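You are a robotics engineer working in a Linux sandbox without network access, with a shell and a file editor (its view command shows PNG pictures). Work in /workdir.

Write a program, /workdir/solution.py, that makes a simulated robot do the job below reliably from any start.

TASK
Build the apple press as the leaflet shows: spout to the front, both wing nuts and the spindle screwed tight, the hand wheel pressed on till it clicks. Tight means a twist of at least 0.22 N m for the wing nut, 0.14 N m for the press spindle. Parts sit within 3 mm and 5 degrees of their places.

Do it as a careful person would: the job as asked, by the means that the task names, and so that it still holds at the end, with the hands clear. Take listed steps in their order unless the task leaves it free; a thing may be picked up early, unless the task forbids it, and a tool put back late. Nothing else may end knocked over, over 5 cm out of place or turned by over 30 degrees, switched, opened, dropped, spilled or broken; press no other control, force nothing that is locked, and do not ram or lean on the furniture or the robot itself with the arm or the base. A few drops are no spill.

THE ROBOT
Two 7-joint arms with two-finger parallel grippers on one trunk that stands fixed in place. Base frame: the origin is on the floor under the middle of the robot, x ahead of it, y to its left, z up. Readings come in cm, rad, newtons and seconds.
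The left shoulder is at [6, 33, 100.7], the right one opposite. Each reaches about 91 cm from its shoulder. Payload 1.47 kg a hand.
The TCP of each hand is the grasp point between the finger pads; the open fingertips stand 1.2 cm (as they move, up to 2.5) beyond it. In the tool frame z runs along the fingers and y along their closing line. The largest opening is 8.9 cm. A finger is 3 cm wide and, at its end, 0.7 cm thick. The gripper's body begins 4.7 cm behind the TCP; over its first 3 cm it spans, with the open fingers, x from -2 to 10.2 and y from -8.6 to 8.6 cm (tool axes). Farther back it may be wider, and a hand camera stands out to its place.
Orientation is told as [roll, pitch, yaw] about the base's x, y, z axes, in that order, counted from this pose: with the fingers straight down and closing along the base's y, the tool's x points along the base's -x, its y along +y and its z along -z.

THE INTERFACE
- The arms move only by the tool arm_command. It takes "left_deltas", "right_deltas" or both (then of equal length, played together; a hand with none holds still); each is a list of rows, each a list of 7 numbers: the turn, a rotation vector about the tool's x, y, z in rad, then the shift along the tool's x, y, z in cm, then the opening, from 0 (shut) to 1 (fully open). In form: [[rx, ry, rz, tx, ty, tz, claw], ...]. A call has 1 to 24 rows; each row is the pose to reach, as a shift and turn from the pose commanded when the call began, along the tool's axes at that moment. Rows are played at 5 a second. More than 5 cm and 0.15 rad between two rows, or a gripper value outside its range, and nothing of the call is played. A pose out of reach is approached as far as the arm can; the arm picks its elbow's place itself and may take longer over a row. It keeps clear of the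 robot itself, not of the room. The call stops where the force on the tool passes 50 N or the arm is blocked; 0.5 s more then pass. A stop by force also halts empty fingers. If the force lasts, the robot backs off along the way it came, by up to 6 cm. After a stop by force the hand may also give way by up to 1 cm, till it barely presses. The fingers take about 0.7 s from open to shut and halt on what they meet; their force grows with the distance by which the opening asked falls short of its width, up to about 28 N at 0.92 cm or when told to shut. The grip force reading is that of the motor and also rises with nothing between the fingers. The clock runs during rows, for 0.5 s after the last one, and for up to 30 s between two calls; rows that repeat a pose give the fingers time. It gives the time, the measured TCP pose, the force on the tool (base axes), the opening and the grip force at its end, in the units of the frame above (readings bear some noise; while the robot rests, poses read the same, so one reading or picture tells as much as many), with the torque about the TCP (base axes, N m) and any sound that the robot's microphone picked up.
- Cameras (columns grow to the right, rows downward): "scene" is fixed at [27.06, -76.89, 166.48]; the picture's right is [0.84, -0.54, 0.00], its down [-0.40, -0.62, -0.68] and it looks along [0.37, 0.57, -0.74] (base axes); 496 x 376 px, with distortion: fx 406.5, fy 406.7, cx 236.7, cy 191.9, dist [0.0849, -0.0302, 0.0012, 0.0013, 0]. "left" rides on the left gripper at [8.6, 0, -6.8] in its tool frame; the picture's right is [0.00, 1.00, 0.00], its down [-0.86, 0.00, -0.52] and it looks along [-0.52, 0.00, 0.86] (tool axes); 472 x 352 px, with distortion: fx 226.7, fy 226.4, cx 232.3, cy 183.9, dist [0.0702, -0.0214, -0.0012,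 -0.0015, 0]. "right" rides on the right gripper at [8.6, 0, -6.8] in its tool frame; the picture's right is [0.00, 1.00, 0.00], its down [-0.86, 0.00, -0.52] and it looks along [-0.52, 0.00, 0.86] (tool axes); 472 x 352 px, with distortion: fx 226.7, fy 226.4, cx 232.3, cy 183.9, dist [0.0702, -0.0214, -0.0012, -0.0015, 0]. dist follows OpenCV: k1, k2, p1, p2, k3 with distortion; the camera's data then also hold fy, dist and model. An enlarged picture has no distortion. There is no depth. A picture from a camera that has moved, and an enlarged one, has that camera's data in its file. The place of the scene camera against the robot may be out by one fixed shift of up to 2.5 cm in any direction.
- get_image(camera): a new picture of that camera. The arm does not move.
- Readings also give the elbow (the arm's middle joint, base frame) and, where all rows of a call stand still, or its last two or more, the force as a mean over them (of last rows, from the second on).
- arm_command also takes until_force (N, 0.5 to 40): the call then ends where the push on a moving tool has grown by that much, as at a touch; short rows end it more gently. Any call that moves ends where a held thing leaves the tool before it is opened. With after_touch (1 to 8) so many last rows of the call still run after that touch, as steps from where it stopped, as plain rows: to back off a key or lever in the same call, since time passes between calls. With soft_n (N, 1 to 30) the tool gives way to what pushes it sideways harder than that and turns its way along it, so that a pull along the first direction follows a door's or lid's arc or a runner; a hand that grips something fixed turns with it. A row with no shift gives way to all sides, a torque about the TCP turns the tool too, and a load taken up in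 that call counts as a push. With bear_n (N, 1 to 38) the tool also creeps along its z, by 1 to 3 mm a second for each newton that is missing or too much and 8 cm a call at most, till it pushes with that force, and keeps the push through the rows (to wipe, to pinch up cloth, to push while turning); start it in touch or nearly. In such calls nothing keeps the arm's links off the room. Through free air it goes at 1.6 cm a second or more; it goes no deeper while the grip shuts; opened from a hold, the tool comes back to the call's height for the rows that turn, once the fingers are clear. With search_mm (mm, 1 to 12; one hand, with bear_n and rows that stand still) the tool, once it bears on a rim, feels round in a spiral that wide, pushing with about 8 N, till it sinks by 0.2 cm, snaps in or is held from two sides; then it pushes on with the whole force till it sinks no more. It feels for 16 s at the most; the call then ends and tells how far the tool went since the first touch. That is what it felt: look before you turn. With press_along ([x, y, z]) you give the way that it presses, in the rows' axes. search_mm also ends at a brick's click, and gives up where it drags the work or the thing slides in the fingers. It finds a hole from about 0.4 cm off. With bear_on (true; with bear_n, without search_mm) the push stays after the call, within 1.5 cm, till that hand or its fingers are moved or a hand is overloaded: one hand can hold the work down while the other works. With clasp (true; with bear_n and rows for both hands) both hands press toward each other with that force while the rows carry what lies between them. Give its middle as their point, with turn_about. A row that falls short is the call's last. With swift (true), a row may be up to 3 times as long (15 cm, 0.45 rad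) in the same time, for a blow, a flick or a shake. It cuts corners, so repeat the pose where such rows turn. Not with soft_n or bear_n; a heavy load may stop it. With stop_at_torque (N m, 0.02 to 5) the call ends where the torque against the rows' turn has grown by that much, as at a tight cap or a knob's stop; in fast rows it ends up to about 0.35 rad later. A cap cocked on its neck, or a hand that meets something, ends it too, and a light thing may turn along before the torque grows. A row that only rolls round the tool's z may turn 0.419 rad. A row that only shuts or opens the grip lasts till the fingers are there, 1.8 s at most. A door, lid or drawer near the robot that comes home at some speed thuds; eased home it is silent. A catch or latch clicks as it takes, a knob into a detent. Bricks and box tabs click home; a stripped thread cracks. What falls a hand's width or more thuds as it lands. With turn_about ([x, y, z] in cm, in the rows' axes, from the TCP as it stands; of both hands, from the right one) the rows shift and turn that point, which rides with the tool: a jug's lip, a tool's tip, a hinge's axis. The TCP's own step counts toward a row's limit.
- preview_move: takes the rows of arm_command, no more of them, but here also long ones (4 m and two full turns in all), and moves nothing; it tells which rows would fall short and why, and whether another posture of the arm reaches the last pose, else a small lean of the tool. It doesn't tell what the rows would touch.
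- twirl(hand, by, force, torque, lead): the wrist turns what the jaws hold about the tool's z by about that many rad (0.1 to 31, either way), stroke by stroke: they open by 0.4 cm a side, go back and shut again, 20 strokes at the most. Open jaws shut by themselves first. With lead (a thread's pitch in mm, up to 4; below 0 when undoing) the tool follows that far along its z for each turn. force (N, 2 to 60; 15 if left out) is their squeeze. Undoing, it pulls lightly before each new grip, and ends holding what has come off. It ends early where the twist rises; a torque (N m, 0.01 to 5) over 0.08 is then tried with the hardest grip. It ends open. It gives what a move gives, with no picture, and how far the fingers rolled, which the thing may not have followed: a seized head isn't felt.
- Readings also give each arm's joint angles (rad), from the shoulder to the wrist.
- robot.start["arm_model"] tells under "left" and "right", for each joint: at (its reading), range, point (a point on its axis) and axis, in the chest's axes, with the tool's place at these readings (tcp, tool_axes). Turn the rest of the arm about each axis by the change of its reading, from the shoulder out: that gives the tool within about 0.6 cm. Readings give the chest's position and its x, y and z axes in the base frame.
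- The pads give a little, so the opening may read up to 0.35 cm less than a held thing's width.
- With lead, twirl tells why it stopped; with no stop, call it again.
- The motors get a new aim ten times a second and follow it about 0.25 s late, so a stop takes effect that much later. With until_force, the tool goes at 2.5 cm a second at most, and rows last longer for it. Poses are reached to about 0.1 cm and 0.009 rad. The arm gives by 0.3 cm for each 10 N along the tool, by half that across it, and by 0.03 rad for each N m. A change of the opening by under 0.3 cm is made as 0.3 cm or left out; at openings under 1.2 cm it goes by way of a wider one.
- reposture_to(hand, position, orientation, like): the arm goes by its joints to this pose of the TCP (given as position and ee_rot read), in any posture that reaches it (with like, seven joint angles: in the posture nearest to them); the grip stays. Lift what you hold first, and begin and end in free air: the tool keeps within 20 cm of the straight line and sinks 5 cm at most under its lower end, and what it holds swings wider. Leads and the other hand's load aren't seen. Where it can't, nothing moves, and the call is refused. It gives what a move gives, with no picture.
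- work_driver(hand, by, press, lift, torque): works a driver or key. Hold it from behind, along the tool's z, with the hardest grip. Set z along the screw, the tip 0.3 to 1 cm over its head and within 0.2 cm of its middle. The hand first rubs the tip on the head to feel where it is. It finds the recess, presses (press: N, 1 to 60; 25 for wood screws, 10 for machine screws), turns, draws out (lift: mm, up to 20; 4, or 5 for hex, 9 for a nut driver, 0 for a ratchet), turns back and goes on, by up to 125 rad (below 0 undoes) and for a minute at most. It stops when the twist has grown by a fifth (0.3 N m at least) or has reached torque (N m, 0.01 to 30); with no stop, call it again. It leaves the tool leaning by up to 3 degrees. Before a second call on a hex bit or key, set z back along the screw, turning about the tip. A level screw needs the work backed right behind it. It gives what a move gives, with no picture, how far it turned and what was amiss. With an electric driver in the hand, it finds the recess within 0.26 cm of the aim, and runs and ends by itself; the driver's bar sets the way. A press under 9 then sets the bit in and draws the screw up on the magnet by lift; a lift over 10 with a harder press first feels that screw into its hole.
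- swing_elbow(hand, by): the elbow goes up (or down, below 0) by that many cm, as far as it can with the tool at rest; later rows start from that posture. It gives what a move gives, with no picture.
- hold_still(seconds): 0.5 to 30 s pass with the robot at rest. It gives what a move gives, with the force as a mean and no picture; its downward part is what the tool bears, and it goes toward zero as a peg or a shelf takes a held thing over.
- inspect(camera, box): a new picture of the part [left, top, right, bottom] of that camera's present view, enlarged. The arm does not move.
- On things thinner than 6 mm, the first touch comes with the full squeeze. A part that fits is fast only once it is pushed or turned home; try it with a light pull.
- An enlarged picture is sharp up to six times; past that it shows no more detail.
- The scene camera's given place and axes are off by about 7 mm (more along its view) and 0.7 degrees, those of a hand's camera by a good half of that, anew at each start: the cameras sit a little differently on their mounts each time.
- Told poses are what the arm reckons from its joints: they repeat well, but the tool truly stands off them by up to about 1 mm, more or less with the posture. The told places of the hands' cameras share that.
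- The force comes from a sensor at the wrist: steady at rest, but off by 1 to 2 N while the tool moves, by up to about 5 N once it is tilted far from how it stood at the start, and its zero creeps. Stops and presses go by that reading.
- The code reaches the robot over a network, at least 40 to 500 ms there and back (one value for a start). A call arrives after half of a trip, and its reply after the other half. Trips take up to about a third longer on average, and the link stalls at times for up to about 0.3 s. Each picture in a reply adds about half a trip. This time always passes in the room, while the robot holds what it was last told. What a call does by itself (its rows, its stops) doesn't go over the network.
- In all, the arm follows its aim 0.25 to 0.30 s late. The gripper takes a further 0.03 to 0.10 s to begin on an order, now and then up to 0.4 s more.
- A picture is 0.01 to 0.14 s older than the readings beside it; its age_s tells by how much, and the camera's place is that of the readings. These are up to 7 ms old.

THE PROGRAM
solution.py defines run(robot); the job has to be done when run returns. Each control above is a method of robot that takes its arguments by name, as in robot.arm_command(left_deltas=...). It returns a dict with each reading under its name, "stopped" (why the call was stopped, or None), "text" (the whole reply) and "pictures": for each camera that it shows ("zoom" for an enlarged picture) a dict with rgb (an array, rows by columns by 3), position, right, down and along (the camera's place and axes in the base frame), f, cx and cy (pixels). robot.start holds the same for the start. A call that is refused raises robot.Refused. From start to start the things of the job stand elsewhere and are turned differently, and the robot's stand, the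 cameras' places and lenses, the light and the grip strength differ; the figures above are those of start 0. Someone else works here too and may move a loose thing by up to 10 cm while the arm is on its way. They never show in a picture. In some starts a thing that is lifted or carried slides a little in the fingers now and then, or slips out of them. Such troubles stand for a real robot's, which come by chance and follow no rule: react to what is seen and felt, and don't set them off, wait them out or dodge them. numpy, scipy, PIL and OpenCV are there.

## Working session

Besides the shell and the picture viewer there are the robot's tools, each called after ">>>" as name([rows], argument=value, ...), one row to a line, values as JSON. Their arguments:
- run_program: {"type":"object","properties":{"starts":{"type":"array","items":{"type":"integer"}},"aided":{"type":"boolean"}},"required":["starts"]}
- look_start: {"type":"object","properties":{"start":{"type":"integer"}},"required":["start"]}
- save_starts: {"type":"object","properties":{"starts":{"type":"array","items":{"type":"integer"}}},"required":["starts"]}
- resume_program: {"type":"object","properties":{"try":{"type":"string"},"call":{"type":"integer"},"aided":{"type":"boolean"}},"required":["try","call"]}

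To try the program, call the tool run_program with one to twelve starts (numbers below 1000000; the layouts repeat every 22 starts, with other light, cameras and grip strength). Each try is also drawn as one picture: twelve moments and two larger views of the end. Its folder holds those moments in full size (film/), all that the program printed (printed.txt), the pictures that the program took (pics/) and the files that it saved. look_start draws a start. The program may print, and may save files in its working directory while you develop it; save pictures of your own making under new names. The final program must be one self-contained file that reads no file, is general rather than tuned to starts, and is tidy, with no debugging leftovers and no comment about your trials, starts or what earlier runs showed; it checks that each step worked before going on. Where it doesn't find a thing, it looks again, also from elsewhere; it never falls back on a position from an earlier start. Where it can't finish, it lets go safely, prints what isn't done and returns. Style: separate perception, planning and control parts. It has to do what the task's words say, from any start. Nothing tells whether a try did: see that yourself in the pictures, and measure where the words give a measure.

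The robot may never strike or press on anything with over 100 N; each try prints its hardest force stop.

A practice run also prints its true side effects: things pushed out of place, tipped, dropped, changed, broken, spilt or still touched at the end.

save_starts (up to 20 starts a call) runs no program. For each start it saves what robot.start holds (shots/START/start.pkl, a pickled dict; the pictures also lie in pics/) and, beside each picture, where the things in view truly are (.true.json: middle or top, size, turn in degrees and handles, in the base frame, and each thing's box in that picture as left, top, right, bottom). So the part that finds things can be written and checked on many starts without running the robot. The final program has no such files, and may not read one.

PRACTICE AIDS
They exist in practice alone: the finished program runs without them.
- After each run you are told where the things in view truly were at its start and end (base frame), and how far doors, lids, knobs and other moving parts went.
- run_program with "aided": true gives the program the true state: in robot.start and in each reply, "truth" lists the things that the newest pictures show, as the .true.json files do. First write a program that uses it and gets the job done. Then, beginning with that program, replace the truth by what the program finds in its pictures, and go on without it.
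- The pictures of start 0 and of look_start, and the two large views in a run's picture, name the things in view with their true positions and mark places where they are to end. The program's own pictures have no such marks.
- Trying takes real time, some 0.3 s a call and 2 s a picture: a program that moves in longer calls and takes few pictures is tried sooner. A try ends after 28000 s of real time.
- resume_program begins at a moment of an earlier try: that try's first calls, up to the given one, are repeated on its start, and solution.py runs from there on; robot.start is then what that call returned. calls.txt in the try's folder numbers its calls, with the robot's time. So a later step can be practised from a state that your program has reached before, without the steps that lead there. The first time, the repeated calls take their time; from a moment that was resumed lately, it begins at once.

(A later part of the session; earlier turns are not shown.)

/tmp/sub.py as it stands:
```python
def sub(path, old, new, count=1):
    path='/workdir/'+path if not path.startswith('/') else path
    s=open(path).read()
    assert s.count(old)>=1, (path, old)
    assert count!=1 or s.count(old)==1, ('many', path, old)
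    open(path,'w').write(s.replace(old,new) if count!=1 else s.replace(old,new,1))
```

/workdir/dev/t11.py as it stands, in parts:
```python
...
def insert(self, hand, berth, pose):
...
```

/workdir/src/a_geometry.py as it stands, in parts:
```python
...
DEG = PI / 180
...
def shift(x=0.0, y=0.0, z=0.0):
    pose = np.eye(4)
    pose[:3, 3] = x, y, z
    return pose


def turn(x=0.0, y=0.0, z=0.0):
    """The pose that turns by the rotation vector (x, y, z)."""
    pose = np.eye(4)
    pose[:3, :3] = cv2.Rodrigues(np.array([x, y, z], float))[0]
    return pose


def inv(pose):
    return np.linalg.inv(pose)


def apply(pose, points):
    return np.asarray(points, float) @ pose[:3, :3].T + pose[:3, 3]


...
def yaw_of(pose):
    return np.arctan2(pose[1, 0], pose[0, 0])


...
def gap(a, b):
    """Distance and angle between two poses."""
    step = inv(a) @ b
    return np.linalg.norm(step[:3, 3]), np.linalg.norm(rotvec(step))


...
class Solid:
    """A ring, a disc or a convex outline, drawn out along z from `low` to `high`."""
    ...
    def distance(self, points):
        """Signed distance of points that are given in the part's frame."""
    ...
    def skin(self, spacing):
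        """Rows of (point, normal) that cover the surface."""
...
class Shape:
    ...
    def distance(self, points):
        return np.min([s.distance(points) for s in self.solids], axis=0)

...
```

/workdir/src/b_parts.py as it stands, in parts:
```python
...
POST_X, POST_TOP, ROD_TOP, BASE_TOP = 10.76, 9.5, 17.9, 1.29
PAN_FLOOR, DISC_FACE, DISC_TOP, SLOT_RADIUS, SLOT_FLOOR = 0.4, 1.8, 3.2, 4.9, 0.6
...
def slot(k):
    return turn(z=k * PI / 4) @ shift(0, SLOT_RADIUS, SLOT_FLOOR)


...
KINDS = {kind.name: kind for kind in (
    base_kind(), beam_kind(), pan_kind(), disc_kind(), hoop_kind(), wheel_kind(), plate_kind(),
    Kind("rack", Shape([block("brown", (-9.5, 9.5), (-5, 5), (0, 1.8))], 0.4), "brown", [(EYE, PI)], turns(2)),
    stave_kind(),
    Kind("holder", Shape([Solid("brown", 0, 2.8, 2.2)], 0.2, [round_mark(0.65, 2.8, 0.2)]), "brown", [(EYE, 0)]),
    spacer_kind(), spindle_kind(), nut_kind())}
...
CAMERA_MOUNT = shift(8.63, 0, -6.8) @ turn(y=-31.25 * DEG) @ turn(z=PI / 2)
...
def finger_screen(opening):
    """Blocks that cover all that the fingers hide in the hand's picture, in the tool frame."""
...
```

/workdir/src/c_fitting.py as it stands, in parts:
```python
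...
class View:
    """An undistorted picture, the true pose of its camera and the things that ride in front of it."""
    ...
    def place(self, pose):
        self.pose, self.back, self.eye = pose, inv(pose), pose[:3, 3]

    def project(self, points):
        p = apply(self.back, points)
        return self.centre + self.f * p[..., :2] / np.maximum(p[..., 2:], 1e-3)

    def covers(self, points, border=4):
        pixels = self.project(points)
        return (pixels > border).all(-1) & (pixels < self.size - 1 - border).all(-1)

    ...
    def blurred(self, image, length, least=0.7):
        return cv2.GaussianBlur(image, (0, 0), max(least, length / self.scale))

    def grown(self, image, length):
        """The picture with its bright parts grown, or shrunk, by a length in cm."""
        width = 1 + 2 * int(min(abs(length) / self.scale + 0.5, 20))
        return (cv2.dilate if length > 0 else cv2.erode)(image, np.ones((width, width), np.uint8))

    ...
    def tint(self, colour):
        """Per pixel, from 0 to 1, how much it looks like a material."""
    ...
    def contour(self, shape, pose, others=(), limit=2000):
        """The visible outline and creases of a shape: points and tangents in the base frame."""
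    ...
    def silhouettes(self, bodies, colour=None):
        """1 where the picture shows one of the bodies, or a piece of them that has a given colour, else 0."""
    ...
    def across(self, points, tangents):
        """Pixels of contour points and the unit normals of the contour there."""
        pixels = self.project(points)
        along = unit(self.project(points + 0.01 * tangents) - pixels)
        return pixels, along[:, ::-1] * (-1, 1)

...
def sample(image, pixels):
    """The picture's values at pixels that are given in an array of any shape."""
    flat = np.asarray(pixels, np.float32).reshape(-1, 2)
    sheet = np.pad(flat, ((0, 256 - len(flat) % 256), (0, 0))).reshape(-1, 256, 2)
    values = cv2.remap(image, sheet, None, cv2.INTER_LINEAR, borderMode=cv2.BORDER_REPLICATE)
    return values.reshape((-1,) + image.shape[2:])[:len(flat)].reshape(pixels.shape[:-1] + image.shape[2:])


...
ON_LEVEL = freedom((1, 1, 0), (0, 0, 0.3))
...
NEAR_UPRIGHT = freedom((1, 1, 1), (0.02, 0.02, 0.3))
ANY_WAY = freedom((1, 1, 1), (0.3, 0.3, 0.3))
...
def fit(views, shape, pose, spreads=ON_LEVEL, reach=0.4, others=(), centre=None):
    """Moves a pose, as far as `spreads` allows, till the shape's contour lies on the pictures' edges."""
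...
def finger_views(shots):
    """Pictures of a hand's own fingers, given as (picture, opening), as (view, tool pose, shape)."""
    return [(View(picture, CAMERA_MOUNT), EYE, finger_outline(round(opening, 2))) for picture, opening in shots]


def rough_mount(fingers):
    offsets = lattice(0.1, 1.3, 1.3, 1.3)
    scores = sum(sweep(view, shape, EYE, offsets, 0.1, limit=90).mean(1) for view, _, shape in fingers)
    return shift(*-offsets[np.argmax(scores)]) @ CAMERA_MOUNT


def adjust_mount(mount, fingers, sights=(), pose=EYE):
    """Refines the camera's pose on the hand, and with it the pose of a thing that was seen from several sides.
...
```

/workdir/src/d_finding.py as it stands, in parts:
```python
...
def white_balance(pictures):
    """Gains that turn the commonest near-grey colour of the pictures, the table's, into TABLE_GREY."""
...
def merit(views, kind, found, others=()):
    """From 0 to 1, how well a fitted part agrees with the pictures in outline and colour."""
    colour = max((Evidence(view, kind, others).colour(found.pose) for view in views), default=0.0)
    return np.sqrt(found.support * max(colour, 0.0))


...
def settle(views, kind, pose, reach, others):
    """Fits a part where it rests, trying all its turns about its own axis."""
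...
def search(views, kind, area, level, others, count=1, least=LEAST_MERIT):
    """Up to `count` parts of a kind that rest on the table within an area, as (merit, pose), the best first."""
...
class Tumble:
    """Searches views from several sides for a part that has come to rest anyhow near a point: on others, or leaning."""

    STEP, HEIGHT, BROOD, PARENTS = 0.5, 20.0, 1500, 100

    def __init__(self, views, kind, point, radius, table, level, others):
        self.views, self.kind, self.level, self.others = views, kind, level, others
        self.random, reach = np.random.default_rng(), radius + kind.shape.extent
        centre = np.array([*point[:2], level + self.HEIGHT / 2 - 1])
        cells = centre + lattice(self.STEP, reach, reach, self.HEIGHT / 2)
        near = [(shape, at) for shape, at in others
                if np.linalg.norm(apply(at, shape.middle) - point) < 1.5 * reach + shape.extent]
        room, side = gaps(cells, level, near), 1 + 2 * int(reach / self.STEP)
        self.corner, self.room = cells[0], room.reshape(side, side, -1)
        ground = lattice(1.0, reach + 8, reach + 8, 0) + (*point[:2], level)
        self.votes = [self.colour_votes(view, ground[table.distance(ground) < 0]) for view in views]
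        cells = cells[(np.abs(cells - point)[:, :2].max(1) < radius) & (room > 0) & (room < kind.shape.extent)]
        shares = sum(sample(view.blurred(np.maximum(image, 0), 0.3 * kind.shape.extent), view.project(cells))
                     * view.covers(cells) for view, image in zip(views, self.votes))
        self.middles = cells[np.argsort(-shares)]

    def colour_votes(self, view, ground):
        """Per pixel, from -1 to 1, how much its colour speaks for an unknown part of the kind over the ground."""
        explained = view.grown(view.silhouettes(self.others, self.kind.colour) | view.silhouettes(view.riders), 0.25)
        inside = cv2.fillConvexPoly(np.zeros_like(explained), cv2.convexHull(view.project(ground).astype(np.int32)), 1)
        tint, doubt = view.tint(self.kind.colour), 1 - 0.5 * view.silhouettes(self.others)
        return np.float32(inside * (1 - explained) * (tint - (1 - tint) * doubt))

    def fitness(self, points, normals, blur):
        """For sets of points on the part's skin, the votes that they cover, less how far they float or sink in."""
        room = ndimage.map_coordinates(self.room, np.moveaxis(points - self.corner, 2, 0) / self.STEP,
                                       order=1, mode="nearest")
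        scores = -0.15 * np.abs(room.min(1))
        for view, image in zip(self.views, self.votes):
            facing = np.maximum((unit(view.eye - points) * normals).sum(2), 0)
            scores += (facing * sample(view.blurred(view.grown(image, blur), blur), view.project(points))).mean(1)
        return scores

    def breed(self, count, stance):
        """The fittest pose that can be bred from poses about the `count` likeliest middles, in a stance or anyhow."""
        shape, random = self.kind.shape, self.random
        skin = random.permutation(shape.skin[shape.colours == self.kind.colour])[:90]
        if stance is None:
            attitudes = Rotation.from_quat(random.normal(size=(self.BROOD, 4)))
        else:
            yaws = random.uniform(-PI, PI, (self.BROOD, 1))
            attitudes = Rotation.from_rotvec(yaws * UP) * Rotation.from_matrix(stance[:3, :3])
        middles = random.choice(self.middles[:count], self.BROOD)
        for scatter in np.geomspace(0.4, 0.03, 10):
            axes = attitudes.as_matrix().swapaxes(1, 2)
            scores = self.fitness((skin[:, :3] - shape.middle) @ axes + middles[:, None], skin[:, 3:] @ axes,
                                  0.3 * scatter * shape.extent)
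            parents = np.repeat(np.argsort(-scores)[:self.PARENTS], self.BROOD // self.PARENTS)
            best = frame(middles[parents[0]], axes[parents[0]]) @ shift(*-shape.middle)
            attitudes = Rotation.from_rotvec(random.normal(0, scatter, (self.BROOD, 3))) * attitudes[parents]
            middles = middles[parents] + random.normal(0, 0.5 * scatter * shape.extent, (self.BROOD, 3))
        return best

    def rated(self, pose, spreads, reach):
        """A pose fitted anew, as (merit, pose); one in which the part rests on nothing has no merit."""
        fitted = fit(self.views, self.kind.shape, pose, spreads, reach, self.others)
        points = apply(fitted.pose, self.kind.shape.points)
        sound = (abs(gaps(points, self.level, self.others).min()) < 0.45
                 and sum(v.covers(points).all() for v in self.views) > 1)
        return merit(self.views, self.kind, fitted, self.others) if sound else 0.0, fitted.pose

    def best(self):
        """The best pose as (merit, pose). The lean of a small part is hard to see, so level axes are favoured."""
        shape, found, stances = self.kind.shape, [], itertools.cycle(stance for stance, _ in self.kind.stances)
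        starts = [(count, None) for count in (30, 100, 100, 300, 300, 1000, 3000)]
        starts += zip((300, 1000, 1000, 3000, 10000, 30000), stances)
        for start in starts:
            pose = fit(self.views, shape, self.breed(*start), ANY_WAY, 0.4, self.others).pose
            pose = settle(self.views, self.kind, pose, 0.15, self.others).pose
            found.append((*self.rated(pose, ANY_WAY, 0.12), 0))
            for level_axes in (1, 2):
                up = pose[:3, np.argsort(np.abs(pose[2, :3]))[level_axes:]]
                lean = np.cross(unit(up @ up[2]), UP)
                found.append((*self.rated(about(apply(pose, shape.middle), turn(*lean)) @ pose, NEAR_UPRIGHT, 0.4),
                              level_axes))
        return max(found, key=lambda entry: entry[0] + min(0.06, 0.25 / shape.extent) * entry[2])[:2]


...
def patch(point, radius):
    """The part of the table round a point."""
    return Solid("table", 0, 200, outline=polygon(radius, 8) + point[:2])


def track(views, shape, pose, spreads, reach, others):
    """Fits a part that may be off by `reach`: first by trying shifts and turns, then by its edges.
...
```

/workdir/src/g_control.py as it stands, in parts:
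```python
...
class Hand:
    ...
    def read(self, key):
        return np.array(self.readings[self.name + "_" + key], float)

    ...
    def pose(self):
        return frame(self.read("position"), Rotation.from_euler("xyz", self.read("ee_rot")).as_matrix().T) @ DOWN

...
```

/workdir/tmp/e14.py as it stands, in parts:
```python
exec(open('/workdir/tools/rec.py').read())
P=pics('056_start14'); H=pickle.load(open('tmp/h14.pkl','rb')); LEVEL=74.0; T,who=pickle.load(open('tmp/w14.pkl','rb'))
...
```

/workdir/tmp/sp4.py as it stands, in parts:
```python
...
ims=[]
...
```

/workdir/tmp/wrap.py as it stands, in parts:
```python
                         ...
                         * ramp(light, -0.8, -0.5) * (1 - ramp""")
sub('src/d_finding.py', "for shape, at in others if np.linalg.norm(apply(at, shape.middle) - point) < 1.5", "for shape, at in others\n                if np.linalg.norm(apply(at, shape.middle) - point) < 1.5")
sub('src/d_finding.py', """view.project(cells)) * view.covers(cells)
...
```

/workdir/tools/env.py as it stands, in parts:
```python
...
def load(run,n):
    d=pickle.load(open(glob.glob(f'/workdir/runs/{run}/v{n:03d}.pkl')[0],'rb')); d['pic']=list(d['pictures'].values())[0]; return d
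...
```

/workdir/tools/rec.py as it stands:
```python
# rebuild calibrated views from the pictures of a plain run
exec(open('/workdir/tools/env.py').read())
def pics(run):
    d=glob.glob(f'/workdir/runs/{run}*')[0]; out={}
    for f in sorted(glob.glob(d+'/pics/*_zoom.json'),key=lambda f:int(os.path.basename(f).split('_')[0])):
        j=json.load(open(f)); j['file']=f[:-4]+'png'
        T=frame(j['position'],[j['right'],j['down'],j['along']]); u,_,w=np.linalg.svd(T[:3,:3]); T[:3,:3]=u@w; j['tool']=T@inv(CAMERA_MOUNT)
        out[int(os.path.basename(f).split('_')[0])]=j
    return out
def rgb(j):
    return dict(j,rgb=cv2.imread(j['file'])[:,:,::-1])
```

```bash
cd /workdir; cat > tmp/c16.py <<'E'
exec(open('/workdir/tools/rec.py').read())
P=pics('059_start16'); H={}; LEVEL=74.0
for name,fk,sk,ov,kind,xy in (('right',(10,14,17),(71,74,76,81,84),(54,58,65),'disc',(83,-33)),('left',(24,28,31),(93,96,98,101,103),(34,41),'pan',(78,19))):
    fv=finger_views([(rgb(P[k]),w) for k,w in zip(fk,(1.78,4.88,8.88))])
    mount=adjust_mount(rough_mount(fv),fv)[0]; bal=white_balance([rgb(P[k]) for k in ov])
    sh=KINDS[kind].shape; sights=[]; pose=None
    for k in sk:
        v=View(rgb(P[k]),P[k]['tool']@mount,[(finger_screen(8.9),P[k]['tool'])],bal,36)
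        if pose is None: pose=search([v],KINDS[kind],patch(np.array(xy),2),LEVEL,[])[0][1]
        f=track([v],sh,pose,ON_LEVEL,1.5,()); sights.append((v,P[k]['tool'],sh)); pose=f.pose
    for _ in range(2): mount,pose=adjust_mount(mount,fv,sights,pose)
    print(name,pose[:3,3],(inv(CAMERA_MOUNT)@mount)[:3,3]); H[name]=mount,bal; LEVEL=pose[2,3]
def mk(k,h): return View(rgb(P[k]),P[k]['tool']@H[h][0],[(finger_screen(8.9),P[k]['tool'])],H[h][1],36)
v=mk(222,'left')
base=search([mk(254,'left'),mk(267,'left')],KINDS['base'],patch(np.array([62,-9]),5),LEVEL,[],1,0.2)
print(base)
base=base[0][1]; who={}
for k in (254,267,289,343,346,351,395,397,404,462,465,467,523,525,536):
    r={h:track([mk(k,h)],KINDS['base'].shape,base,ON_LEVEL,1.0,()) for h in H}
    print(k,{h:(round(f.support,2),f.pose[:3,3].round(2)) for h,f in r.items()})
pickle.dump((H,LEVEL,base),open('tmp/h16.pkl','wb'))
E
time python3 tmp/c16.py
```

```text
right [ 82.664 -32.999  73.824] [-0.321 -0.095 -0.259]
left [79.045 18.226 74.076] [-0.043  0.138  0.658]
[(np.float64(0.38376824580627655), array([[  0.11 ,   0.994,   0.   ,  63.923],
       [ -0.994,   0.11 ,   0.   , -11.886],
       [  0.   ,   0.   ,   1.   ,  74.076],
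       [  0.   ,   0.   ,   0.   ,   1.   ]]))]
254 {'right': (np.float64(0.55), array([ 64.32, -11.76,  74.08])), 'left': (np.float64(0.31), array([ 64.21, -12.45,  74.08]))}
267 {'right': (np.float64(0.49), array([ 64.29, -11.78,  74.08])), 'left': (np.float64(0.27), array([ 63.97, -11.93,  74.08]))}
289 {'right': (np.float64(0.47), array([ 64.27, -11.77,  74.08])), 'left': (np.float64(0.26), array([ 63.97, -11.91,  74.08]))}
343 {'right': (np.float64(0.5), array([ 64.03, -11.67,  74.08])), 'left': (np.float64(0.42), array([ 63.92, -11.76,  74.08]))}
346 {'right': (np.float64(0.55), array([ 64.74, -11.73,  74.08])), 'left': (np.float64(0.43), array([ 64.05, -11.91,  74.08]))}
351 {'right': (np.float64(0.51), array([ 63.98, -11.92,  74.08])), 'left': (np.float64(0.53), array([ 64.1 , -11.87,  74.08]))}
395 {'right': (np.float64(0.3), array([ 64.27, -12.11,  74.08])), 'left': (np.float64(0.64), array([ 64.16, -11.97,  74.08]))}
397 {'right': (np.float64(0.32), array([ 64.28, -12.14,  74.08])), 'left': (np.float64(0.49), array([ 64.16, -11.98,  74.08]))}
404 {'right': (np.float64(0.37), array([ 64.29, -11.87,  74.08])), 'left': (np.float64(0.22), array([ 63.99, -11.67,  74.08]))}
462 {'right': (np.float64(0.32), array([ 64.17, -11.46,  74.08])), 'left': (np.float64(0.3), array([ 63.96, -11.97,  74.08]))}
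465 {'right': (np.float64(0.54), array([ 64.12, -11.73,  74.08])), 'left': (np.float64(0.33), array([ 63.6 , -11.98,  74.08]))}
467 {'right': (np.float64(0.39), array([ 64.33, -12.  ,  74.08])), 'left': (np.float64(0.26), array([ 63.97, -12.15,  74.08]))}
523 {'right': (np.float64(0.44), array([ 64.43, -11.69,  74.08])), 'left': (np.float64(0.26), array([ 64.46, -12.12,  74.08]))}
525 {'right': (np.float64(0.49), array([ 64.14, -11.56,  74.08])), 'left': (np.float64(0.32), array([ 63.97, -12.04,  74.08]))}
536 {'right': (np.float64(0.33), array([ 63.98, -11.84,  74.08])), 'left': (np.float64(0.56), array([ 64.19, -11.98,  74.08]))}
real	0m8.436s
user	0m8.255s
sys	0m0.172s
```

```bash
cd /workdir; cat > tmp/e16.py <<'E'
exec(open('/workdir/tools/rec.py').read())
P=pics('059_start16'); H,LEVEL,base=pickle.load(open('tmp/h16.pkl','rb')); LEVEL=74.0
base=shift(64.18,-11.95,LEVEL)@turn(z=yaw_of(base))
who={343:'right',346:'right',351:'left',395:'left',397:'left',404:'right',462:'right',465:'right',467:'right',523:'right',525:'right',536:'left'}
def mk(k):
    h=who[k]; v=View(rgb(P[k]),P[k]['tool']@H[h][0],[(finger_screen(8.9),P[k]['tool'])],H[h][1],36)
    return v
table=Solid('table',0,200,outline=np.array([[50,-70],[110,-70],[110,60],[50,60.]]))
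kind=KINDS['stave']
E
cat > tmp/f16.py <<'E'
exec(open('tmp/e16.py').read())
v=mk(395); f=track([v],KINDS['base'].shape,base,ON_LEVEL,1.0,()); base=f.pose; print(f.support,base[:3,3],yaw_of(base)/DEG)
pan=track([v],KINDS['pan'].shape,base@shift(z=BASE_TOP),ON_LEVEL,0.5,()); print(pan.support); pan=pan.pose
disc=settle([v],KINDS['disc'],pan@shift(z=PAN_FLOOR),0.3,[(KINDS['pan'].shape,pan)]); print(disc.support); disc=disc.pose
others=[(KINDS['base'].shape,base),(KINDS['pan'].shape,pan),(KINDS['disc'].shape,disc)]
vs=[mk(k) for k in (395,397)]
for k in range(8):
    f=fit(vs,kind.shape,disc@slot(k),ON_LEVEL,0.15,others); m=merit(vs,kind,f,others); print(k,round(m,2))
    if m>0.55: others.append((kind.shape,disc@slot(k)))
rack=search([mk(343),mk(351)],KINDS['rack'],patch(np.array([58,12]),8),LEVEL,[],1,0.1); print(rack)
others.append((KINDS['rack'].shape,rack[0][1]))
val,pose=Tumble([mk(k) for k in (343,346,351)],kind,np.array([60,3.,LEVEL]),4,table,LEVEL,others).best(); print(val,apply(pose,kind.shape.middle))
others.append((kind.shape,pose))
names={id(k.shape):n for n,k in KINDS.items()}
pickle.dump([(names[id(s)],p) for s,p in others],open('tmp/o16.pkl','wb'))
for tr in ((395,397,404),(462,465,467),(523,525,536)):
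    t=time.time(); val,pose=Tumble([mk(k) for k in tr],kind,np.array([59,-8.,LEVEL]),12,table,LEVEL,others).best(); print(tr,val,apply(pose,kind.shape.middle),pose[2,:3],time.time()-t)
E
time python3 tmp/f16.py
```

```text
0.64547621586974 [ 64.165 -11.977  74.   ] -84.23919872573117
0.7716074232863115
0.7272052660119201
0 0.27
1 0.89
2 0.87
3 0.37
4 0.46
5 0.4
6 0.87
7 0.32
[(np.float64(0.6220621627011687), array([[-0.166, -0.986,  0.   , 58.912],
       [ 0.986, -0.166,  0.   , 15.932],
       [ 0.   ,  0.   ,  1.   , 74.   ],
       [ 0.   ,  0.   ,  0.   ,  1.   ]]))]
0.8676853371538471 [59.584  3.347 75.831]
(395, 397, 404) 0.3563033255320472 [59.817 -7.361 81.305] [0.001 0.003 1.   ] 8.490797519683838
(462, 465, 467) 0.39625091014680563 [ 57.025 -20.477  75.702] [-0.032 -0.999 -0.011] 8.150614023208618
(523, 525, 536) 0.0 [ 57.636 -20.264  74.468] [0.007 1.    0.   ] 7.973545074462891
real	0m35.562s
user	0m35.018s
sys	0m0.536s
```

```bash
cd /workdir; cat src/c_fitting.py | sed -n 1,215p
```

```text
# ======================================================================================
# Perception: fitting shapes to pictures
# ======================================================================================

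TABLE_GREY = 150.0


def ramp(value, zero, one):
    return np.clip((value - zero) / (one - zero), 0, 1)


class View:
    """An undistorted picture, the true pose of its camera and the things that ride in front of it."""

    def __init__(self, picture, pose, riders=(), balance=1.0, distance=48.0):
        self.rgb = np.asarray(picture["rgb"], np.float32) * np.float32(balance)
        self.f, self.centre = picture["f"], np.array([picture["cx"], picture["cy"]])
        self.size = np.array(self.rgb.shape[1::-1])
        self.riders, self.scale = list(riders), distance / self.f
        self.place(pose)
        self._smooth, self._flow, self._tints = {}, {}, {}

    def place(self, pose):
        self.pose, self.back, self.eye = pose, inv(pose), pose[:3, 3]

    def project(self, points):
        p = apply(self.back, points)
        return self.centre + self.f * p[..., :2] / np.maximum(p[..., 2:], 1e-3)

    def covers(self, points, border=4):
        pixels = self.project(points)
        return (pixels > border).all(-1) & (pixels < self.size - 1 - border).all(-1)

    def pixel_size(self, point):
        return max(apply(self.back, point)[2], 1.0) / self.f

    def smooth(self, blur):
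        blur = max(0.8, round(2 * blur) / 2)
        if blur not in self._smooth:
            self._smooth[blur] = cv2.GaussianBlur(self.rgb, (0, 0), blur)
        return self._smooth[blur]

    def blurred(self, image, length, least=0.7):
        return cv2.GaussianBlur(image, (0, 0), max(least, length / self.scale))

    def grown(self, image, length):
        """The picture with its bright parts grown, or shrunk, by a length in cm."""
        width = 1 + 2 * int(min(abs(length) / self.scale + 0.5, 20))
        return (cv2.dilate if length > 0 else cv2.erode)(image, np.ones((width, width), np.uint8))

    def flow(self, blur):
        """Per pixel, the doubled direction of the colour gradient: length 1 at an edge, 0 on a plain face."""
        blur = max(1.0, round(2 * blur) / 2)
        if blur not in self._flow:
            image = self.smooth(max(0.8, 0.5 * blur))
            dx, dy = (cv2.Sobel(image, cv2.CV_32F, *order, scale=0.125) for order in ((1, 0), (0, 1)))
            xx, yy, xy = (dx * dx).sum(2), (dy * dy).sum(2), (dx * dy).sum(2)
            faint = (4.0 / max(1.0, 0.5 * blur)) ** 2
            flow = np.dstack([xx - yy, 2 * xy]) / (xx + yy + faint)[..., None]
            self._flow[blur] = cv2.GaussianBlur(flow, (0, 0), 0.5 * blur)
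        return self._flow[blur]

    def tint(self, colour):
        """Per pixel, from 0 to 1, how much it looks like a material."""
        if not self._tints:
            logs = np.log(self.smooth(1.0) / TABLE_GREY + 0.03)
            red, yellow, light = logs[..., 0] - logs[..., 1], logs[..., 1] - logs[..., 2], logs.mean(2)
            grey = ramp(np.hypot(red, yellow), 0.2, 0.1)
            plain = np.log(self.rgb.mean(2) + 12)
            busy = self.blurred(np.abs(self.blurred(plain, 0.05) - self.blurred(plain, 0.14, 1.4)), 0.12)
            self._tints = {
                "table": grey * ramp(light, -0.9, -0.6),
                "blue": ramp(yellow, -0.06, -0.16),
                "steel": grey * ramp(busy - np.percentile(busy, 35), 0.005, 0.022),
                "green": ramp(red, -0.08, -0.2),
                "red": ramp(red, 0.25, 0.45) * ramp(red - 2 * yellow, 0, 0.25),
                "brown": ramp(red, 0.12, 0.25) * ramp(light, -0.1, -0.35) * ramp(yellow - red, 0.2, 0.0),
                "wood": (ramp(yellow, 0.08, 0.17) * ramp(yellow, 0.75, 0.55) * ramp(red, -0.05, 0.03)
                         * ramp(light, -0.8, -0.5) * (1 - ramp(red, 0.15, 0.28) * ramp(yellow - red, 0.1, 0.0))),
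                "brass": ramp(yellow, 0.2, 0.4) * ramp(yellow - red, 0.1, 0.25)}
        return self._tints[colour]

    def in_sight(self, shape, pose, local, others):
        """Which of a shape's own points lie in the picture and are hidden by nothing."""
        points = apply(pose, local)
        seen = self.covers(points)
        seen[seen] = ~shape.hides(local[seen], apply(inv(pose), self.eye))
        middle = apply(pose, shape.middle) - self.eye
        for other, at in itertools.chain(self.riders, others):
            to_other = apply(at, other.middle) - self.eye
            along = np.clip(to_other @ middle / (middle @ middle), 0, 1)
            if seen.any() and np.linalg.norm(to_other - along * middle) < other.extent + along * shape.extent:
                back = inv(at)
                seen[seen] = ~other.hides(apply(back, points[seen]), apply(back, self.eye))
        return seen

    def contour(self, shape, pose, others=(), limit=2000):
        """The visible outline and creases of a shape: points and tangents in the base frame."""
        rows = shape.edges
        sight = apply(inv(pose), self.eye) - rows[:, :3]
        a, b = (sight * rows[:, 6:9]).sum(1) > 0, (sight * rows[:, 9:12]).sum(1) > 0
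        rows = thinned(rows[(a ^ b) | (a & (rows[:, 12] > 0))], limit)
        rows = moved_rows(pose, rows[self.in_sight(shape, pose, rows[:, :3], others), :6])
        return rows[:, :3], rows[:, 3:]

    def faces(self, kind, pose, others=(), limit=200):
        """Points on the visible faces of a part that have its main colour."""
        shape = kind.shape
        facing = (unit(apply(inv(pose), self.eye) - shape.points) * shape.skin[:, 3:]).sum(1) > 0.25
        local = thinned(shape.points[facing & (shape.colours == kind.colour)], limit)
        return apply(pose, local[self.in_sight(shape, pose, local, others)])

    def silhouettes(self, bodies, colour=None):
        """1 where the picture shows one of the bodies, or a piece of them that has a given colour, else 0."""
        mask = np.zeros(self.size[::-1], np.uint8)
        for shape, pose in bodies:
            for solid in shape.solids:
                corners = apply(pose, solid.corners)
                if colour in (None, solid.colour) and apply(self.back, corners)[:, 2].min() > 2:
                    pixels = np.clip(self.project(corners), -4000, 4000).round().astype(np.int32)
                    cv2.fillConvexPoly(mask, cv2.convexHull(pixels), 1)
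        return mask

    def surround(self, shape, pose, distance, limit=48):
        """Points that lie a distance outside a shape's outline in the picture."""
        lines, _ = cv2.findContours(self.grown(self.silhouettes([(shape, pose)]), distance), cv2.RETR_EXTERNAL,
                                    cv2.CHAIN_APPROX_NONE)
        pixels = thinned(np.vstack([np.zeros((0, 2))] + [line[:, 0] for line in lines]), limit)
        depth = apply(self.back @ pose, shape.middle)[2]
        return apply(self.pose, depth * np.column_stack([(pixels - self.centre) / self.f, np.ones(len(pixels))]))

    def across(self, points, tangents):
        """Pixels of contour points and the unit normals of the contour there."""
        pixels = self.project(points)
        along = unit(self.project(points + 0.01 * tangents) - pixels)
        return pixels, along[:, ::-1] * (-1, 1)

    def nearest_edges(self, pixels, normals, reach):
        """Offset along each normal to the best edge within `reach` pixels, and that edge's strength (0 to 1)."""
        step = max(0.6, reach / 8)
        offsets = step * np.arange(-10, 11)
        image, along = self.smooth(0.6 * step), normals[:, ::-1] * (1, -1)
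        line = pixels[:, None] + offsets[:, None] * normals[:, None]
        strips = [sample(image, line + side * max(1.5, step) * along[:, None]) for side in (-1, 0, 1)]
        profile = sum(strips) / 3
        slope = np.linalg.norm(profile[:, 2:] - profile[:, :-2], axis=2)
        askew = np.linalg.norm(strips[2] - strips[0], axis=2)[:, 2:-2] * step / max(1.5, step)
        left, mid, right = slope[:, :-2], slope[:, 1:-1], slope[:, 2:]
        strength = mid / (mid + 8.0 + 2 * askew) * ((mid >= left) & (mid > right))
        best = np.argmax(strength * np.sqrt(np.sqrt(mid)) * np.exp(-(offsets[2:-2] / reach) ** 2), axis=1)
        pick = np.arange(len(pixels)), best
        fine = 0.5 * (left[pick] - right[pick]) / np.minimum(left[pick] - 2 * mid[pick] + right[pick], -1e-6)
        return offsets[2:-2][best] + step * np.clip(fine, -0.5, 0.5), strength[pick]

    def measure(self, shape, pose, reach, others, centre):
        """Per contour point: its miss (cm), its weight, and the miss's change with a small shift and turn."""
        points, tangents = self.contour(shape, pose, others)
        if len(points) < 3:
            return np.zeros(0), np.zeros(0), np.zeros((0, 6))
        pixels, normals = self.across(points, tangents)
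        pixel = self.pixel_size(points.mean(0))
        offset, strength = self.nearest_edges(pixels, normals, max(2.0, reach / pixel))
        p = apply(self.back, points)
        plane = np.column_stack([normals, -(normals * p[:, :2]).sum(1) / p[:, 2]]) @ self.pose[:3, :3].T
        return offset * p[:, 2] / self.f, strength, np.hstack([plane, np.cross(points - centre, plane)])


def sample(image, pixels):
    """The picture's values at pixels that are given in an array of any shape."""
    flat = np.asarray(pixels, np.float32).reshape(-1, 2)
    sheet = np.pad(flat, ((0, 256 - len(flat) % 256), (0, 0))).reshape(-1, 256, 2)
    values = cv2.remap(image, sheet, None, cv2.INTER_LINEAR, borderMode=cv2.BORDER_REPLICATE)
    return values.reshape((-1,) + image.shape[2:])[:len(flat)].reshape(pixels.shape[:-1] + image.shape[2:])


@dataclass
class Fit:
    pose: np.ndarray
    support: float
    count: int


def freedom(shifts, turns, axes=EYE):
    """How far a pose may be off: spreads of shift (cm) and turn (rad) along the axes of a frame."""
    spreads = np.zeros((6, 6))
    spreads[:3, :3], spreads[3:, 3:] = axes[:3, :3] * shifts, axes[:3, :3] * turns
    return spreads


ON_LEVEL = freedom((1, 1, 0), (0, 0, 0.3))
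NEAR_LEVEL = freedom((1, 1, 0.05), (0, 0, 0.01))
AS_LEFT = freedom((1, 1, 0), (0, 0, 0.03))
NEAR_UPRIGHT = freedom((1, 1, 1), (0.02, 0.02, 0.3))
ANY_WAY = freedom((1, 1, 1), (0.3, 0.3, 0.3))
ON_AXIS = freedom((0.04, 0.04, 0.5), (0, 0, 0.3))


def reaches(first, last=0.06):
    return np.geomspace(max(first, last), last, 4 + int(2.5 * np.log2(max(first, last) / last)))


def weigh(miss, strength, reach, pixel):
    scale = max(0.5 * reach, 0.7 * pixel)
    return strength ** 2 / (1 + (miss / scale) ** 2) ** 2 / (4 * scale) ** 2


def fit(views, shape, pose, spreads=ON_LEVEL, reach=0.4, others=(), centre=None):
    """Moves a pose, as far as `spreads` allows, till the shape's contour lies on the pictures' edges."""
    anchor = shape.middle if centre is None else centre
    total = np.zeros(6)
    for window in reaches(reach):
        middle = apply(pose, anchor)
        normal, pull = np.eye(6), -total
```

```bash
cd /workdir; cat >> tmp/e16.py <<'E'
others=[(KINDS[n].shape,p) for n,p in pickle.load(open('tmp/o16.pkl','rb'))] if os.path.exists('tmp/o16.pkl') else []
TR=((395,397,404),(462,465,467),(523,525,536))
E
cat > tmp/g16.py <<'E'
exec(open('tmp/e16.py').read())
pan=others[1][1]; ims=[]
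for tr in TR:
    vs=[mk(k) for k in tr]
    for v in vs:
        f=track([v],KINDS['base'].shape,others[0][1],ON_LEVEL,0.8,others[1:]); f=fit([v],KINDS['base'].shape,f.pose,NEAR_UPRIGHT,0.2,others[1:]); print(round(f.support,2),gap(f.pose,others[0][1]))
    T=Tumble(vs,kind,np.array([59,-8.,LEVEL]),12,table,LEVEL,others)
    res=[]
    for a in np.arange(0,360,3)*DEG:
        p=pan@turn(z=a)@shift(0,6.9,PAN_FLOOR)
        sk=kind.shape.skin[::10]
        res.append((T.fitness(apply(p,sk[:,:3])[None],(sk[:,3:]@p[:3,:3].T)[None],0.2)[0],a,p))
    s,a,p=max(res,key=lambda e:e[0]); print(s,a/DEG)
    p=fit(vs,kind.shape,p,ANY_WAY,0.4,others).pose
    val,p=T.rated(p,ANY_WAY,0.12); print(val,apply(p,kind.shape.middle),p[2,:3], (inv(pan)@p)[:3])
    for v,vo in zip(vs,T.votes):
        im=cv2.cvtColor(np.uint8(127+127*vo),cv2.COLOR_GRAY2BGR)
        for q in v.project(apply(p,kind.shape.solids[0].corners)): cv2.circle(im,tuple(int(x) for x in q),2,(0,0,255),-1)
        ims.append(cv2.resize(im,(472,352)))
cv2.imwrite('tmp/m16.png',np.vstack([np.hstack(ims[i:i+3]) for i in (0,3,6)]))
E
time python3 tmp/g16.py
```

```text
0.71 (np.float64(0.00871358145987018), np.float64(0.0031647130507742064))
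0.58 (np.float64(0.03084691603018572), np.float64(0.006448444413217542))
0.59 (np.float64(0.2999354868132575), np.float64(0.0033275096327643407))
0.0737061244892896 119.99999999999999
0.4926395689683548 [60.12  -6.446 79.478] [-0.064 -0.001  0.998] [[-0.549 -0.835 -0.036 -5.776]
 [ 0.833 -0.551  0.053 -3.587]
 [-0.064 -0.001  0.998  0.445]]
0.7 (np.float64(0.3317631429257728), np.float64(0.0024957373875854963))
0.62 (np.float64(0.22071595099979865), np.float64(0.003997615492094401))
0.78 (np.float64(0.24435581521356162), np.float64(0.004656770542987175))
0.05041811457326769 132.0
0.8819022486069773 [59.049 -7.44  79.239] [-0.     0.004  1.   ] [[-0.709 -0.705  0.003 -5.053]
 [ 0.705 -0.709  0.003 -4.573]
 [-0.     0.004  1.     0.199]]
0.7 (np.float64(0.3165312906332844), np.float64(0.004382022919329711))
0.68 (np.float64(0.3254317643947577), np.float64(0.0031746411825337518))
0.65 (np.float64(0.09304883792224648), np.float64(0.004263296370014172))
0.07362435422123739 222.0
0.2542426101898404 [ 59.473 -17.054  79.497] [0.034 0.014 0.999] [[-0.692  0.722  0.014  4.51 ]
 [-0.721 -0.692  0.034 -5.316]
 [ 0.034  0.014  0.999  0.46 ]]
real	0m4.257s
user	0m4.147s
sys	0m0.104s
```

View /workdir/tmp/m16.png

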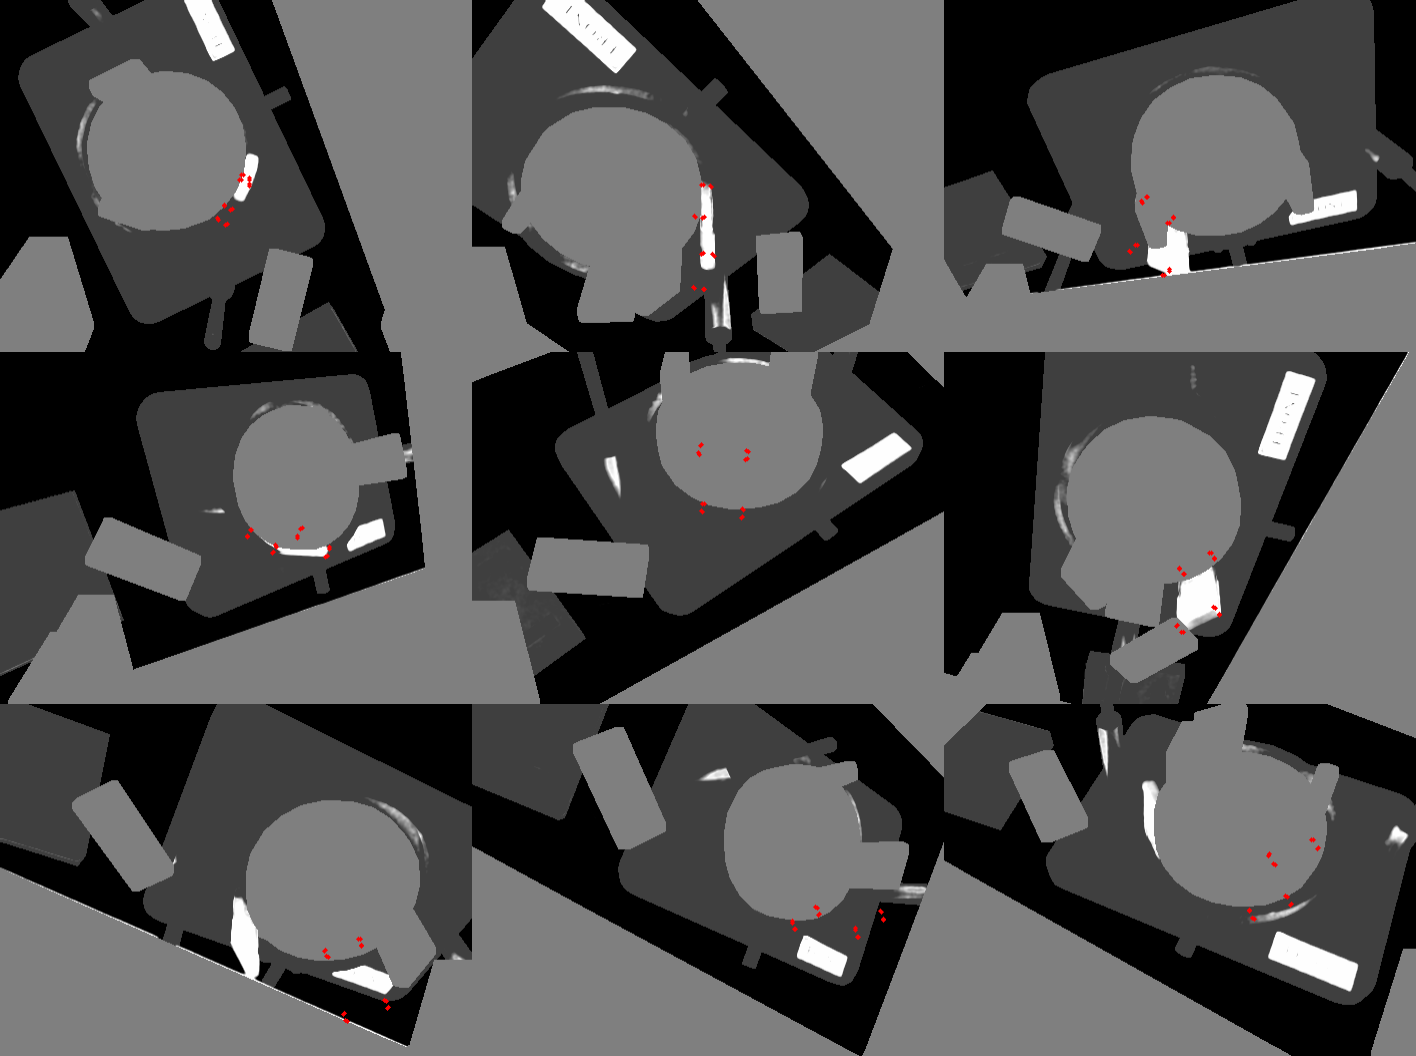

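```bash
cd /workdir; sed -n 215,295p src/c_fitting.py | grep -n -A22 "^def sweep"; sed -n 70,82p src/b_parts.py; grep -n -A6 "^def moved_rows\|^def thinned" src/a_geometry.py; cat tools/sub.py; ls tmp/*.py | tail -30; cat tmp/trun.py 2>/dev/null
```

```text
28:def sweep(view, shape, pose, offsets, step, others=(), limit=150):
29-    """Per shift of a pose and per contour point, from -1 to 1, how well it follows an edge of the picture."""
30-    points, tangents = view.contour(shape, pose, others, limit)
31-    if len(points) < 8:
32-        return np.zeros((len(offsets), 1))
33-    _, normals = view.across(points, tangents)
34-    doubled = np.column_stack([normals[:, 0] ** 2 - normals[:, 1] ** 2, 2 * normals[:, 0] * normals[:, 1]])
35-    flow = view.flow(min(8.0, 0.8 * step / view.pixel_size(points.mean(0))))
36-    pixels = view.project(points + offsets[:, None])
37-    return (sample(flow, pixels) * doubled).sum(2) * ((pixels > 0) & (pixels < view.size)).all(2)
38-
39-
40-def lattice(step, *halves):
41-    axes = [step * np.arange(-int(half / step), int(half / step) + 1) for half in halves]
42-    return np.stack(np.meshgrid(*axes, indexing="ij"), -1).reshape(-1, len(halves))
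43-
44-
45-def finger_views(shots):
46-    """Pictures of a hand's own fingers, given as (picture, opening), as (view, tool pose, shape)."""
47-    return [(View(picture, CAMERA_MOUNT), EYE, finger_outline(round(opening, 2))) for picture, opening in shots]
48-
49-
50-def rough_mount(fingers):
def base_kind():
    solids = [Solid("green", 0, BASE_TOP, outline=rectangle(13, 9.5, 1.95, 5), bevel=(0, 0.15))]
    for side in (-1, 1):
        post = shift(side * POST_X)
        solids += [Solid("green", BASE_TOP, 1.9, 1.19, bevel=(0, 0.3), at=post),
                   Solid("steel", BASE_TOP, POST_TOP, 0.9, at=post), Solid("steel", POST_TOP, ROD_TOP, 0.37, at=post)]
        solids += [Solid("green", BASE_TOP, 2.47, 0.46, bevel=(0, 0.3), at=shift(side * x, y))
                   for x, y in ((1.52, -8.55), (7.1, 4.97))]
    label = line_mark(rectangle(3.0, 1.13), BASE_TOP, 0.2, shift(8.54, -7.84))
    sites = [Site(shift(side * POST_X, 0, POST_TOP - 1.2) @ spin, 1.8, (1.4,), 0.0, 45 * DEG, (0,))
             for side in (-1, 1) for spin in turns(24)[:12]]
    return Kind("base", Shape(solids, 0.4, [label]), "green", [(EYE, PI)], sites=sites, spins=turns(2))

91:def thinned(rows, limit):
92-    return rows[np.linspace(0, len(rows) - 1, min(limit, len(rows))).astype(int)]
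93-
94-
95-def rectangle(half_x, half_y, corner=0.0, facets=1):
96-    """Outline of a rectangle, anticlockwise, with its corners cut or rounded."""
97-    points = []
--
115:def moved_rows(pose, rows):
116-    """Rows that begin with a point and go on with directions, taken into another frame."""
117-    out = rows.copy()
118-    for k in range(0, rows.shape[1] - 2, 3):
119-        out[:, k:k + 3] = rows[:, k:k + 3] @ pose[:3, :3].T
120-    out[:, :3] += pose[:3, 3]
121-    return out
def sub(path, old, new, count=1):
    path='/workdir/'+path if not path.startswith('/') else path
    s=open(path).read()
    assert s.count(old)>=1, (path, old)
    assert count!=1 or s.count(old)==1, ('many', path, old)
    open(path,'w').write(s.replace(old,new) if count!=1 else s.replace(old,new,1))
tmp/beam.py
tmp/c14.py
tmp/c16.py
tmp/d14.py
tmp/e14.py
tmp/e16.py
tmp/ed.py
tmp/f14.py
tmp/f16.py
tmp/g14.py
tmp/g16.py
tmp/h49.py
tmp/loop.py
tmp/n.py
tmp/n44.py
tmp/p.py
tmp/p46.py
tmp/pp.py
tmp/s1.py
tmp/s2.py
tmp/sp.py
tmp/sp2.py
tmp/sp3.py
tmp/sp4.py
tmp/sp5.py
tmp/tset.py
tmp/wrap.py
```

```bash
cd /workdir; cp -r src src_bak059; cat > tmp/ed.py <<'E'
import sys; sys.path.insert(0,'/workdir/tools')
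from sub import sub
F='src/d_finding.py'
sub(F,'''        self.votes = [self.colour_votes(view, ground[table.distance(ground) < 0]) for view in views]
        cells = cells[(np.abs(cells - point)[:, :2].max(1) < radius) & (room > 0) & (room < kind.shape.extent)]
        shares = sum(sample(view.blurred(np.maximum(image, 0), 0.3 * kind.shape.extent), view.project(cells))
                     * view.covers(cells) for view, image in zip(views, self.votes))
        self.middles = cells[np.argsort(-shares)]
''','''        self.votes = [self.colour_votes(view, ground[table.distance(ground) < 0]) for view in views]
        self.edges = [self.strange_edges(view) for view in views]
        cells = cells[(np.abs(cells - point)[:, :2].max(1) < radius) & (room > 0) & (room < kind.shape.extent)]
        signs = [[np.maximum(votes, 0) for votes in self.votes], [np.linalg.norm(edges, axis=2) for edges in self.edges]]
        shares = [sum(sample(view.blurred(image, 0.3 * kind.shape.extent), view.project(cells)) * view.covers(cells)
                      for view, image in zip(views, images)) for images in signs]
        self.by_colour, self.by_edges = (cells[np.argsort(-share)] for share in shares)
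''')
sub(F,'''    def fitness(self, points, normals, blur):''','''    def strange_edges(self, view):
        """The flow along the edges that border on the part's colour and belong to nothing that is known."""
        known = np.zeros(view.size[::-1], np.uint8)
        for k, body in enumerate(self.others):
            points, _ = view.contour(*body, self.others[:k] + self.others[k + 1:])
            for pixel in view.project(points).round().astype(int):
                cv2.circle(known, pixel.tolist(), int(0.2 / view.scale + 1), 1, -1)
        known |= view.grown(view.silhouettes(view.riders), 0.25)
        return view.flow(1.5) * (view.grown(view.tint(self.kind.colour), 0.15) * (1 - known))[..., None]

    def outline_scores(self, axes, middles, blur):
        """For poses of the part, how well its outline and creases follow the strange edges."""
        shape, scores = self.kind.shape, 0.0
        rows = self.random.permutation(shape.edges)[:60]
        points, tangents = (rows[:, :3] - shape.middle) @ axes + middles[:, None], rows[:, 3:6] @ axes
        for view, edges in zip(self.views, self.edges):
            sight = ((view.eye - middles)[:, None] @ axes.swapaxes(1, 2))[:, 0]
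            a, b = sight @ rows[:, 6:9].T > 0, sight @ rows[:, 9:12].T > 0
            pixels, (x, y) = (np.moveaxis(e, 2, 0) if k else e for k, e in enumerate(view.across(points, tangents)))
            flow = np.clip(view.blurred(edges, blur) * max(1.0, 0.5 * blur / view.scale), -1, 1)
            agreement = (sample(flow, pixels) * np.stack([x * x - y * y, 2 * x * y], 2)).sum(2)
            scores += (agreement * ((a ^ b) | (a & (rows[:, 12] > 0)))).mean(1)
        return scores

    def fitness(self, points, normals, blur):''')
sub(F,'''    def breed(self, count, stance):
        """The fittest pose that can be bred from poses about the `count` likeliest middles, in a stance or anyhow."""''','''    def breed(self, seeds, stance):
        """The fittest pose that can be bred from poses with their middles at the seeds, in a stance or anyhow."""''')
sub(F,"middles = random.choice(self.middles[:count], self.BROOD)","middles = random.choice(seeds, self.BROOD)")
sub(F,'''            axes = attitudes.as_matrix().swapaxes(1, 2)
            scores = self.fitness((skin[:, :3] - shape.middle) @ axes + middles[:, None], skin[:, 3:] @ axes,
                                  0.3 * scatter * shape.extent)
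''','''            axes, blur = attitudes.as_matrix().swapaxes(1, 2), 0.3 * scatter * shape.extent
            scores = (self.fitness((skin[:, :3] - shape.middle) @ axes + middles[:, None], skin[:, 3:] @ axes, blur)
                      + self.WEIGHT * self.outline_scores(axes, middles, 1.5 * blur))
''')
sub(F,'''        starts = [(count, None) for count in (30, 100, 100, 300, 300, 1000, 3000)]
        starts += zip((300, 1000, 1000, 3000, 10000, 30000), stances)
''','''        starts = [(self.by_colour[:count], None) for count in (30, 100, 100, 300, 300, 1000, 3000)]
        starts += [(self.by_edges[:count], None) for count in (100, 300, 1000, 3000)]
        starts += zip([self.by_colour[:count] for count in (300, 1000, 1000, 3000, 10000, 30000)], stances)
        starts += zip([self.by_edges[:count] for count in (300, 300, 300, 3000, 3000, 3000)], stances)
''')
sub(F,"0.5, 20.0, 1500, 100\n","0.5, 20.0, 1500, 100\n    WEIGHT = 1.0\n")
sub('src/c_fitting.py',"return pixels, along[:, ::-1] * (-1, 1)","return pixels, along[..., ::-1] * (-1, 1)")
E
python3 tmp/ed.py; cat tools/env.py | head -20; cat > tmp/g16.py <<'E'
exec(open('tmp/e16.py').read())
import sys
Tumble.WEIGHT=float(sys.argv[1]); ims=[]
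for tr in TR:
    vs=[mk(k) for k in tr]
    for v in vs:
        if who[tr[vs.index(v)]]=='right':
            f=track([v],KINDS['base'].shape,others[0][1],ON_LEVEL,0.8,others[1:]); v.place(others[0][1]@inv(f.pose)@v.pose)
    t=time.time(); T=Tumble(vs,kind,np.array([59,-8.,LEVEL]),12,table,LEVEL,others)
    log=[]; br=T.breed
    def b(*a):
        p=br(*a); log.append(round(float(np.linalg.norm(apply(p,kind.shape.middle)-(59.05,-7.45,79.3))),1)); return p
    T.breed=b
    val,p=T.best(); print(round(val,2),apply(p,kind.shape.middle),p[2,:3],round(time.time()-t),log)
    for v,e in zip(vs,T.edges):
        im=cv2.cvtColor(np.uint8(255*np.linalg.norm(e,axis=2).clip(0,1)),cv2.COLOR_GRAY2BGR)
        for q in v.project(apply(p,kind.shape.solids[0].corners)): cv2.circle(im,tuple(int(x) for x in q),2,(0,0,255),-1)
        ims.append(cv2.resize(im,(472,352)))
cv2.imwrite('tmp/m16.png',np.vstack([np.hstack(ims[i:i+3]) for i in (0,3,6)]))
E
time python3 tmp/g16.py 1.0
```

```text
import os,sys,glob,json,pickle,time; os.environ['OMP_NUM_THREADS']='1'; os.environ['OPENBLAS_NUM_THREADS']='1'
sys.path.insert(0,'/workdir/tools')
for _f in sorted(glob.glob('/workdir/src/[a-z]_*.py')): exec(compile(open(_f).read(),_f,'exec'))
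cv2.setNumThreads(1); np.set_printoptions(suppress=True,linewidth=200,precision=3)
from mont import mont
def load(run,n):
    d=pickle.load(open(glob.glob(f'/workdir/runs/{run}/v{n:03d}.pkl')[0],'rb')); d['pic']=list(d['pictures'].values())[0]; return d
def toolpose(d):
    h=d['hand']; T=shift(*d[h+'_position']); T[:3,:3]=Rotation.from_euler('xyz',d[h+'_ee_rot']).as_matrix()@np.diag([-1,1,-1]); return T
def truth(s):
    T={}
    for c in('scene','left','right'):
        for t in json.load(open(f'/workdir/shots/{s}/pics/000_{c}.true.json'))['things']: T[(t['name'],tuple(t['centre']))]=t
    out=[]
    for t in T.values():
        n=t['name'].split()[-1]; P=shift(*t['centre'][:2],t['foot_top_z'][0])@turn(z=t['yaw']*DEG)
        out.append((n,P@shift(0,1.6) if n=='pan' else P))
    return out
def draw(v,items,sc=1.0,col=(0,255,0)):
    im=cv2.resize(np.clip(v.rgb[:,:,::-1],0,255).astype('u1'),None,fx=sc,fy=sc,interpolation=cv2.INTER_CUBIC)
0.9 [58.913 -7.606 79.516] [-0.002  0.001  1.   ] 24 [15.6, 15.1, 15.6, 15.3, 14.8, 15.6, 15.6, 2.5, 2.4, 0.6, 15.4, 15.9, 15.7, 0.6, 13.8, 15.6, 15.2, 3.7, 4.5, 1.4, 15.6, 15.9, 15.0]
0.83 [58.992 -7.6   79.408] [-0.001  0.002  1.   ] 23 [13.6, 14.5, 14.0, 15.2, 13.8, 14.1, 14.1, 2.3, 1.0, 1.6, 0.7, 13.5, 13.4, 0.2, 14.2, 13.4, 13.3, 2.2, 1.7, 1.4, 1.1, 1.0, 2.0]
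0.67 [58.938 -7.588 79.749] [-0.054  0.012  0.998] 25 [14.4, 14.7, 13.5, 13.7, 13.9, 13.6, 14.1, 2.4, 0.8, 1.4, 0.7, 13.7, 14.8, 0.9, 13.5, 13.7, 0.9, 2.1, 13.0, 1.1, 1.1, 1.1, 0.9]
real	1m13.942s
user	1m13.764s
sys	0m0.156s
```

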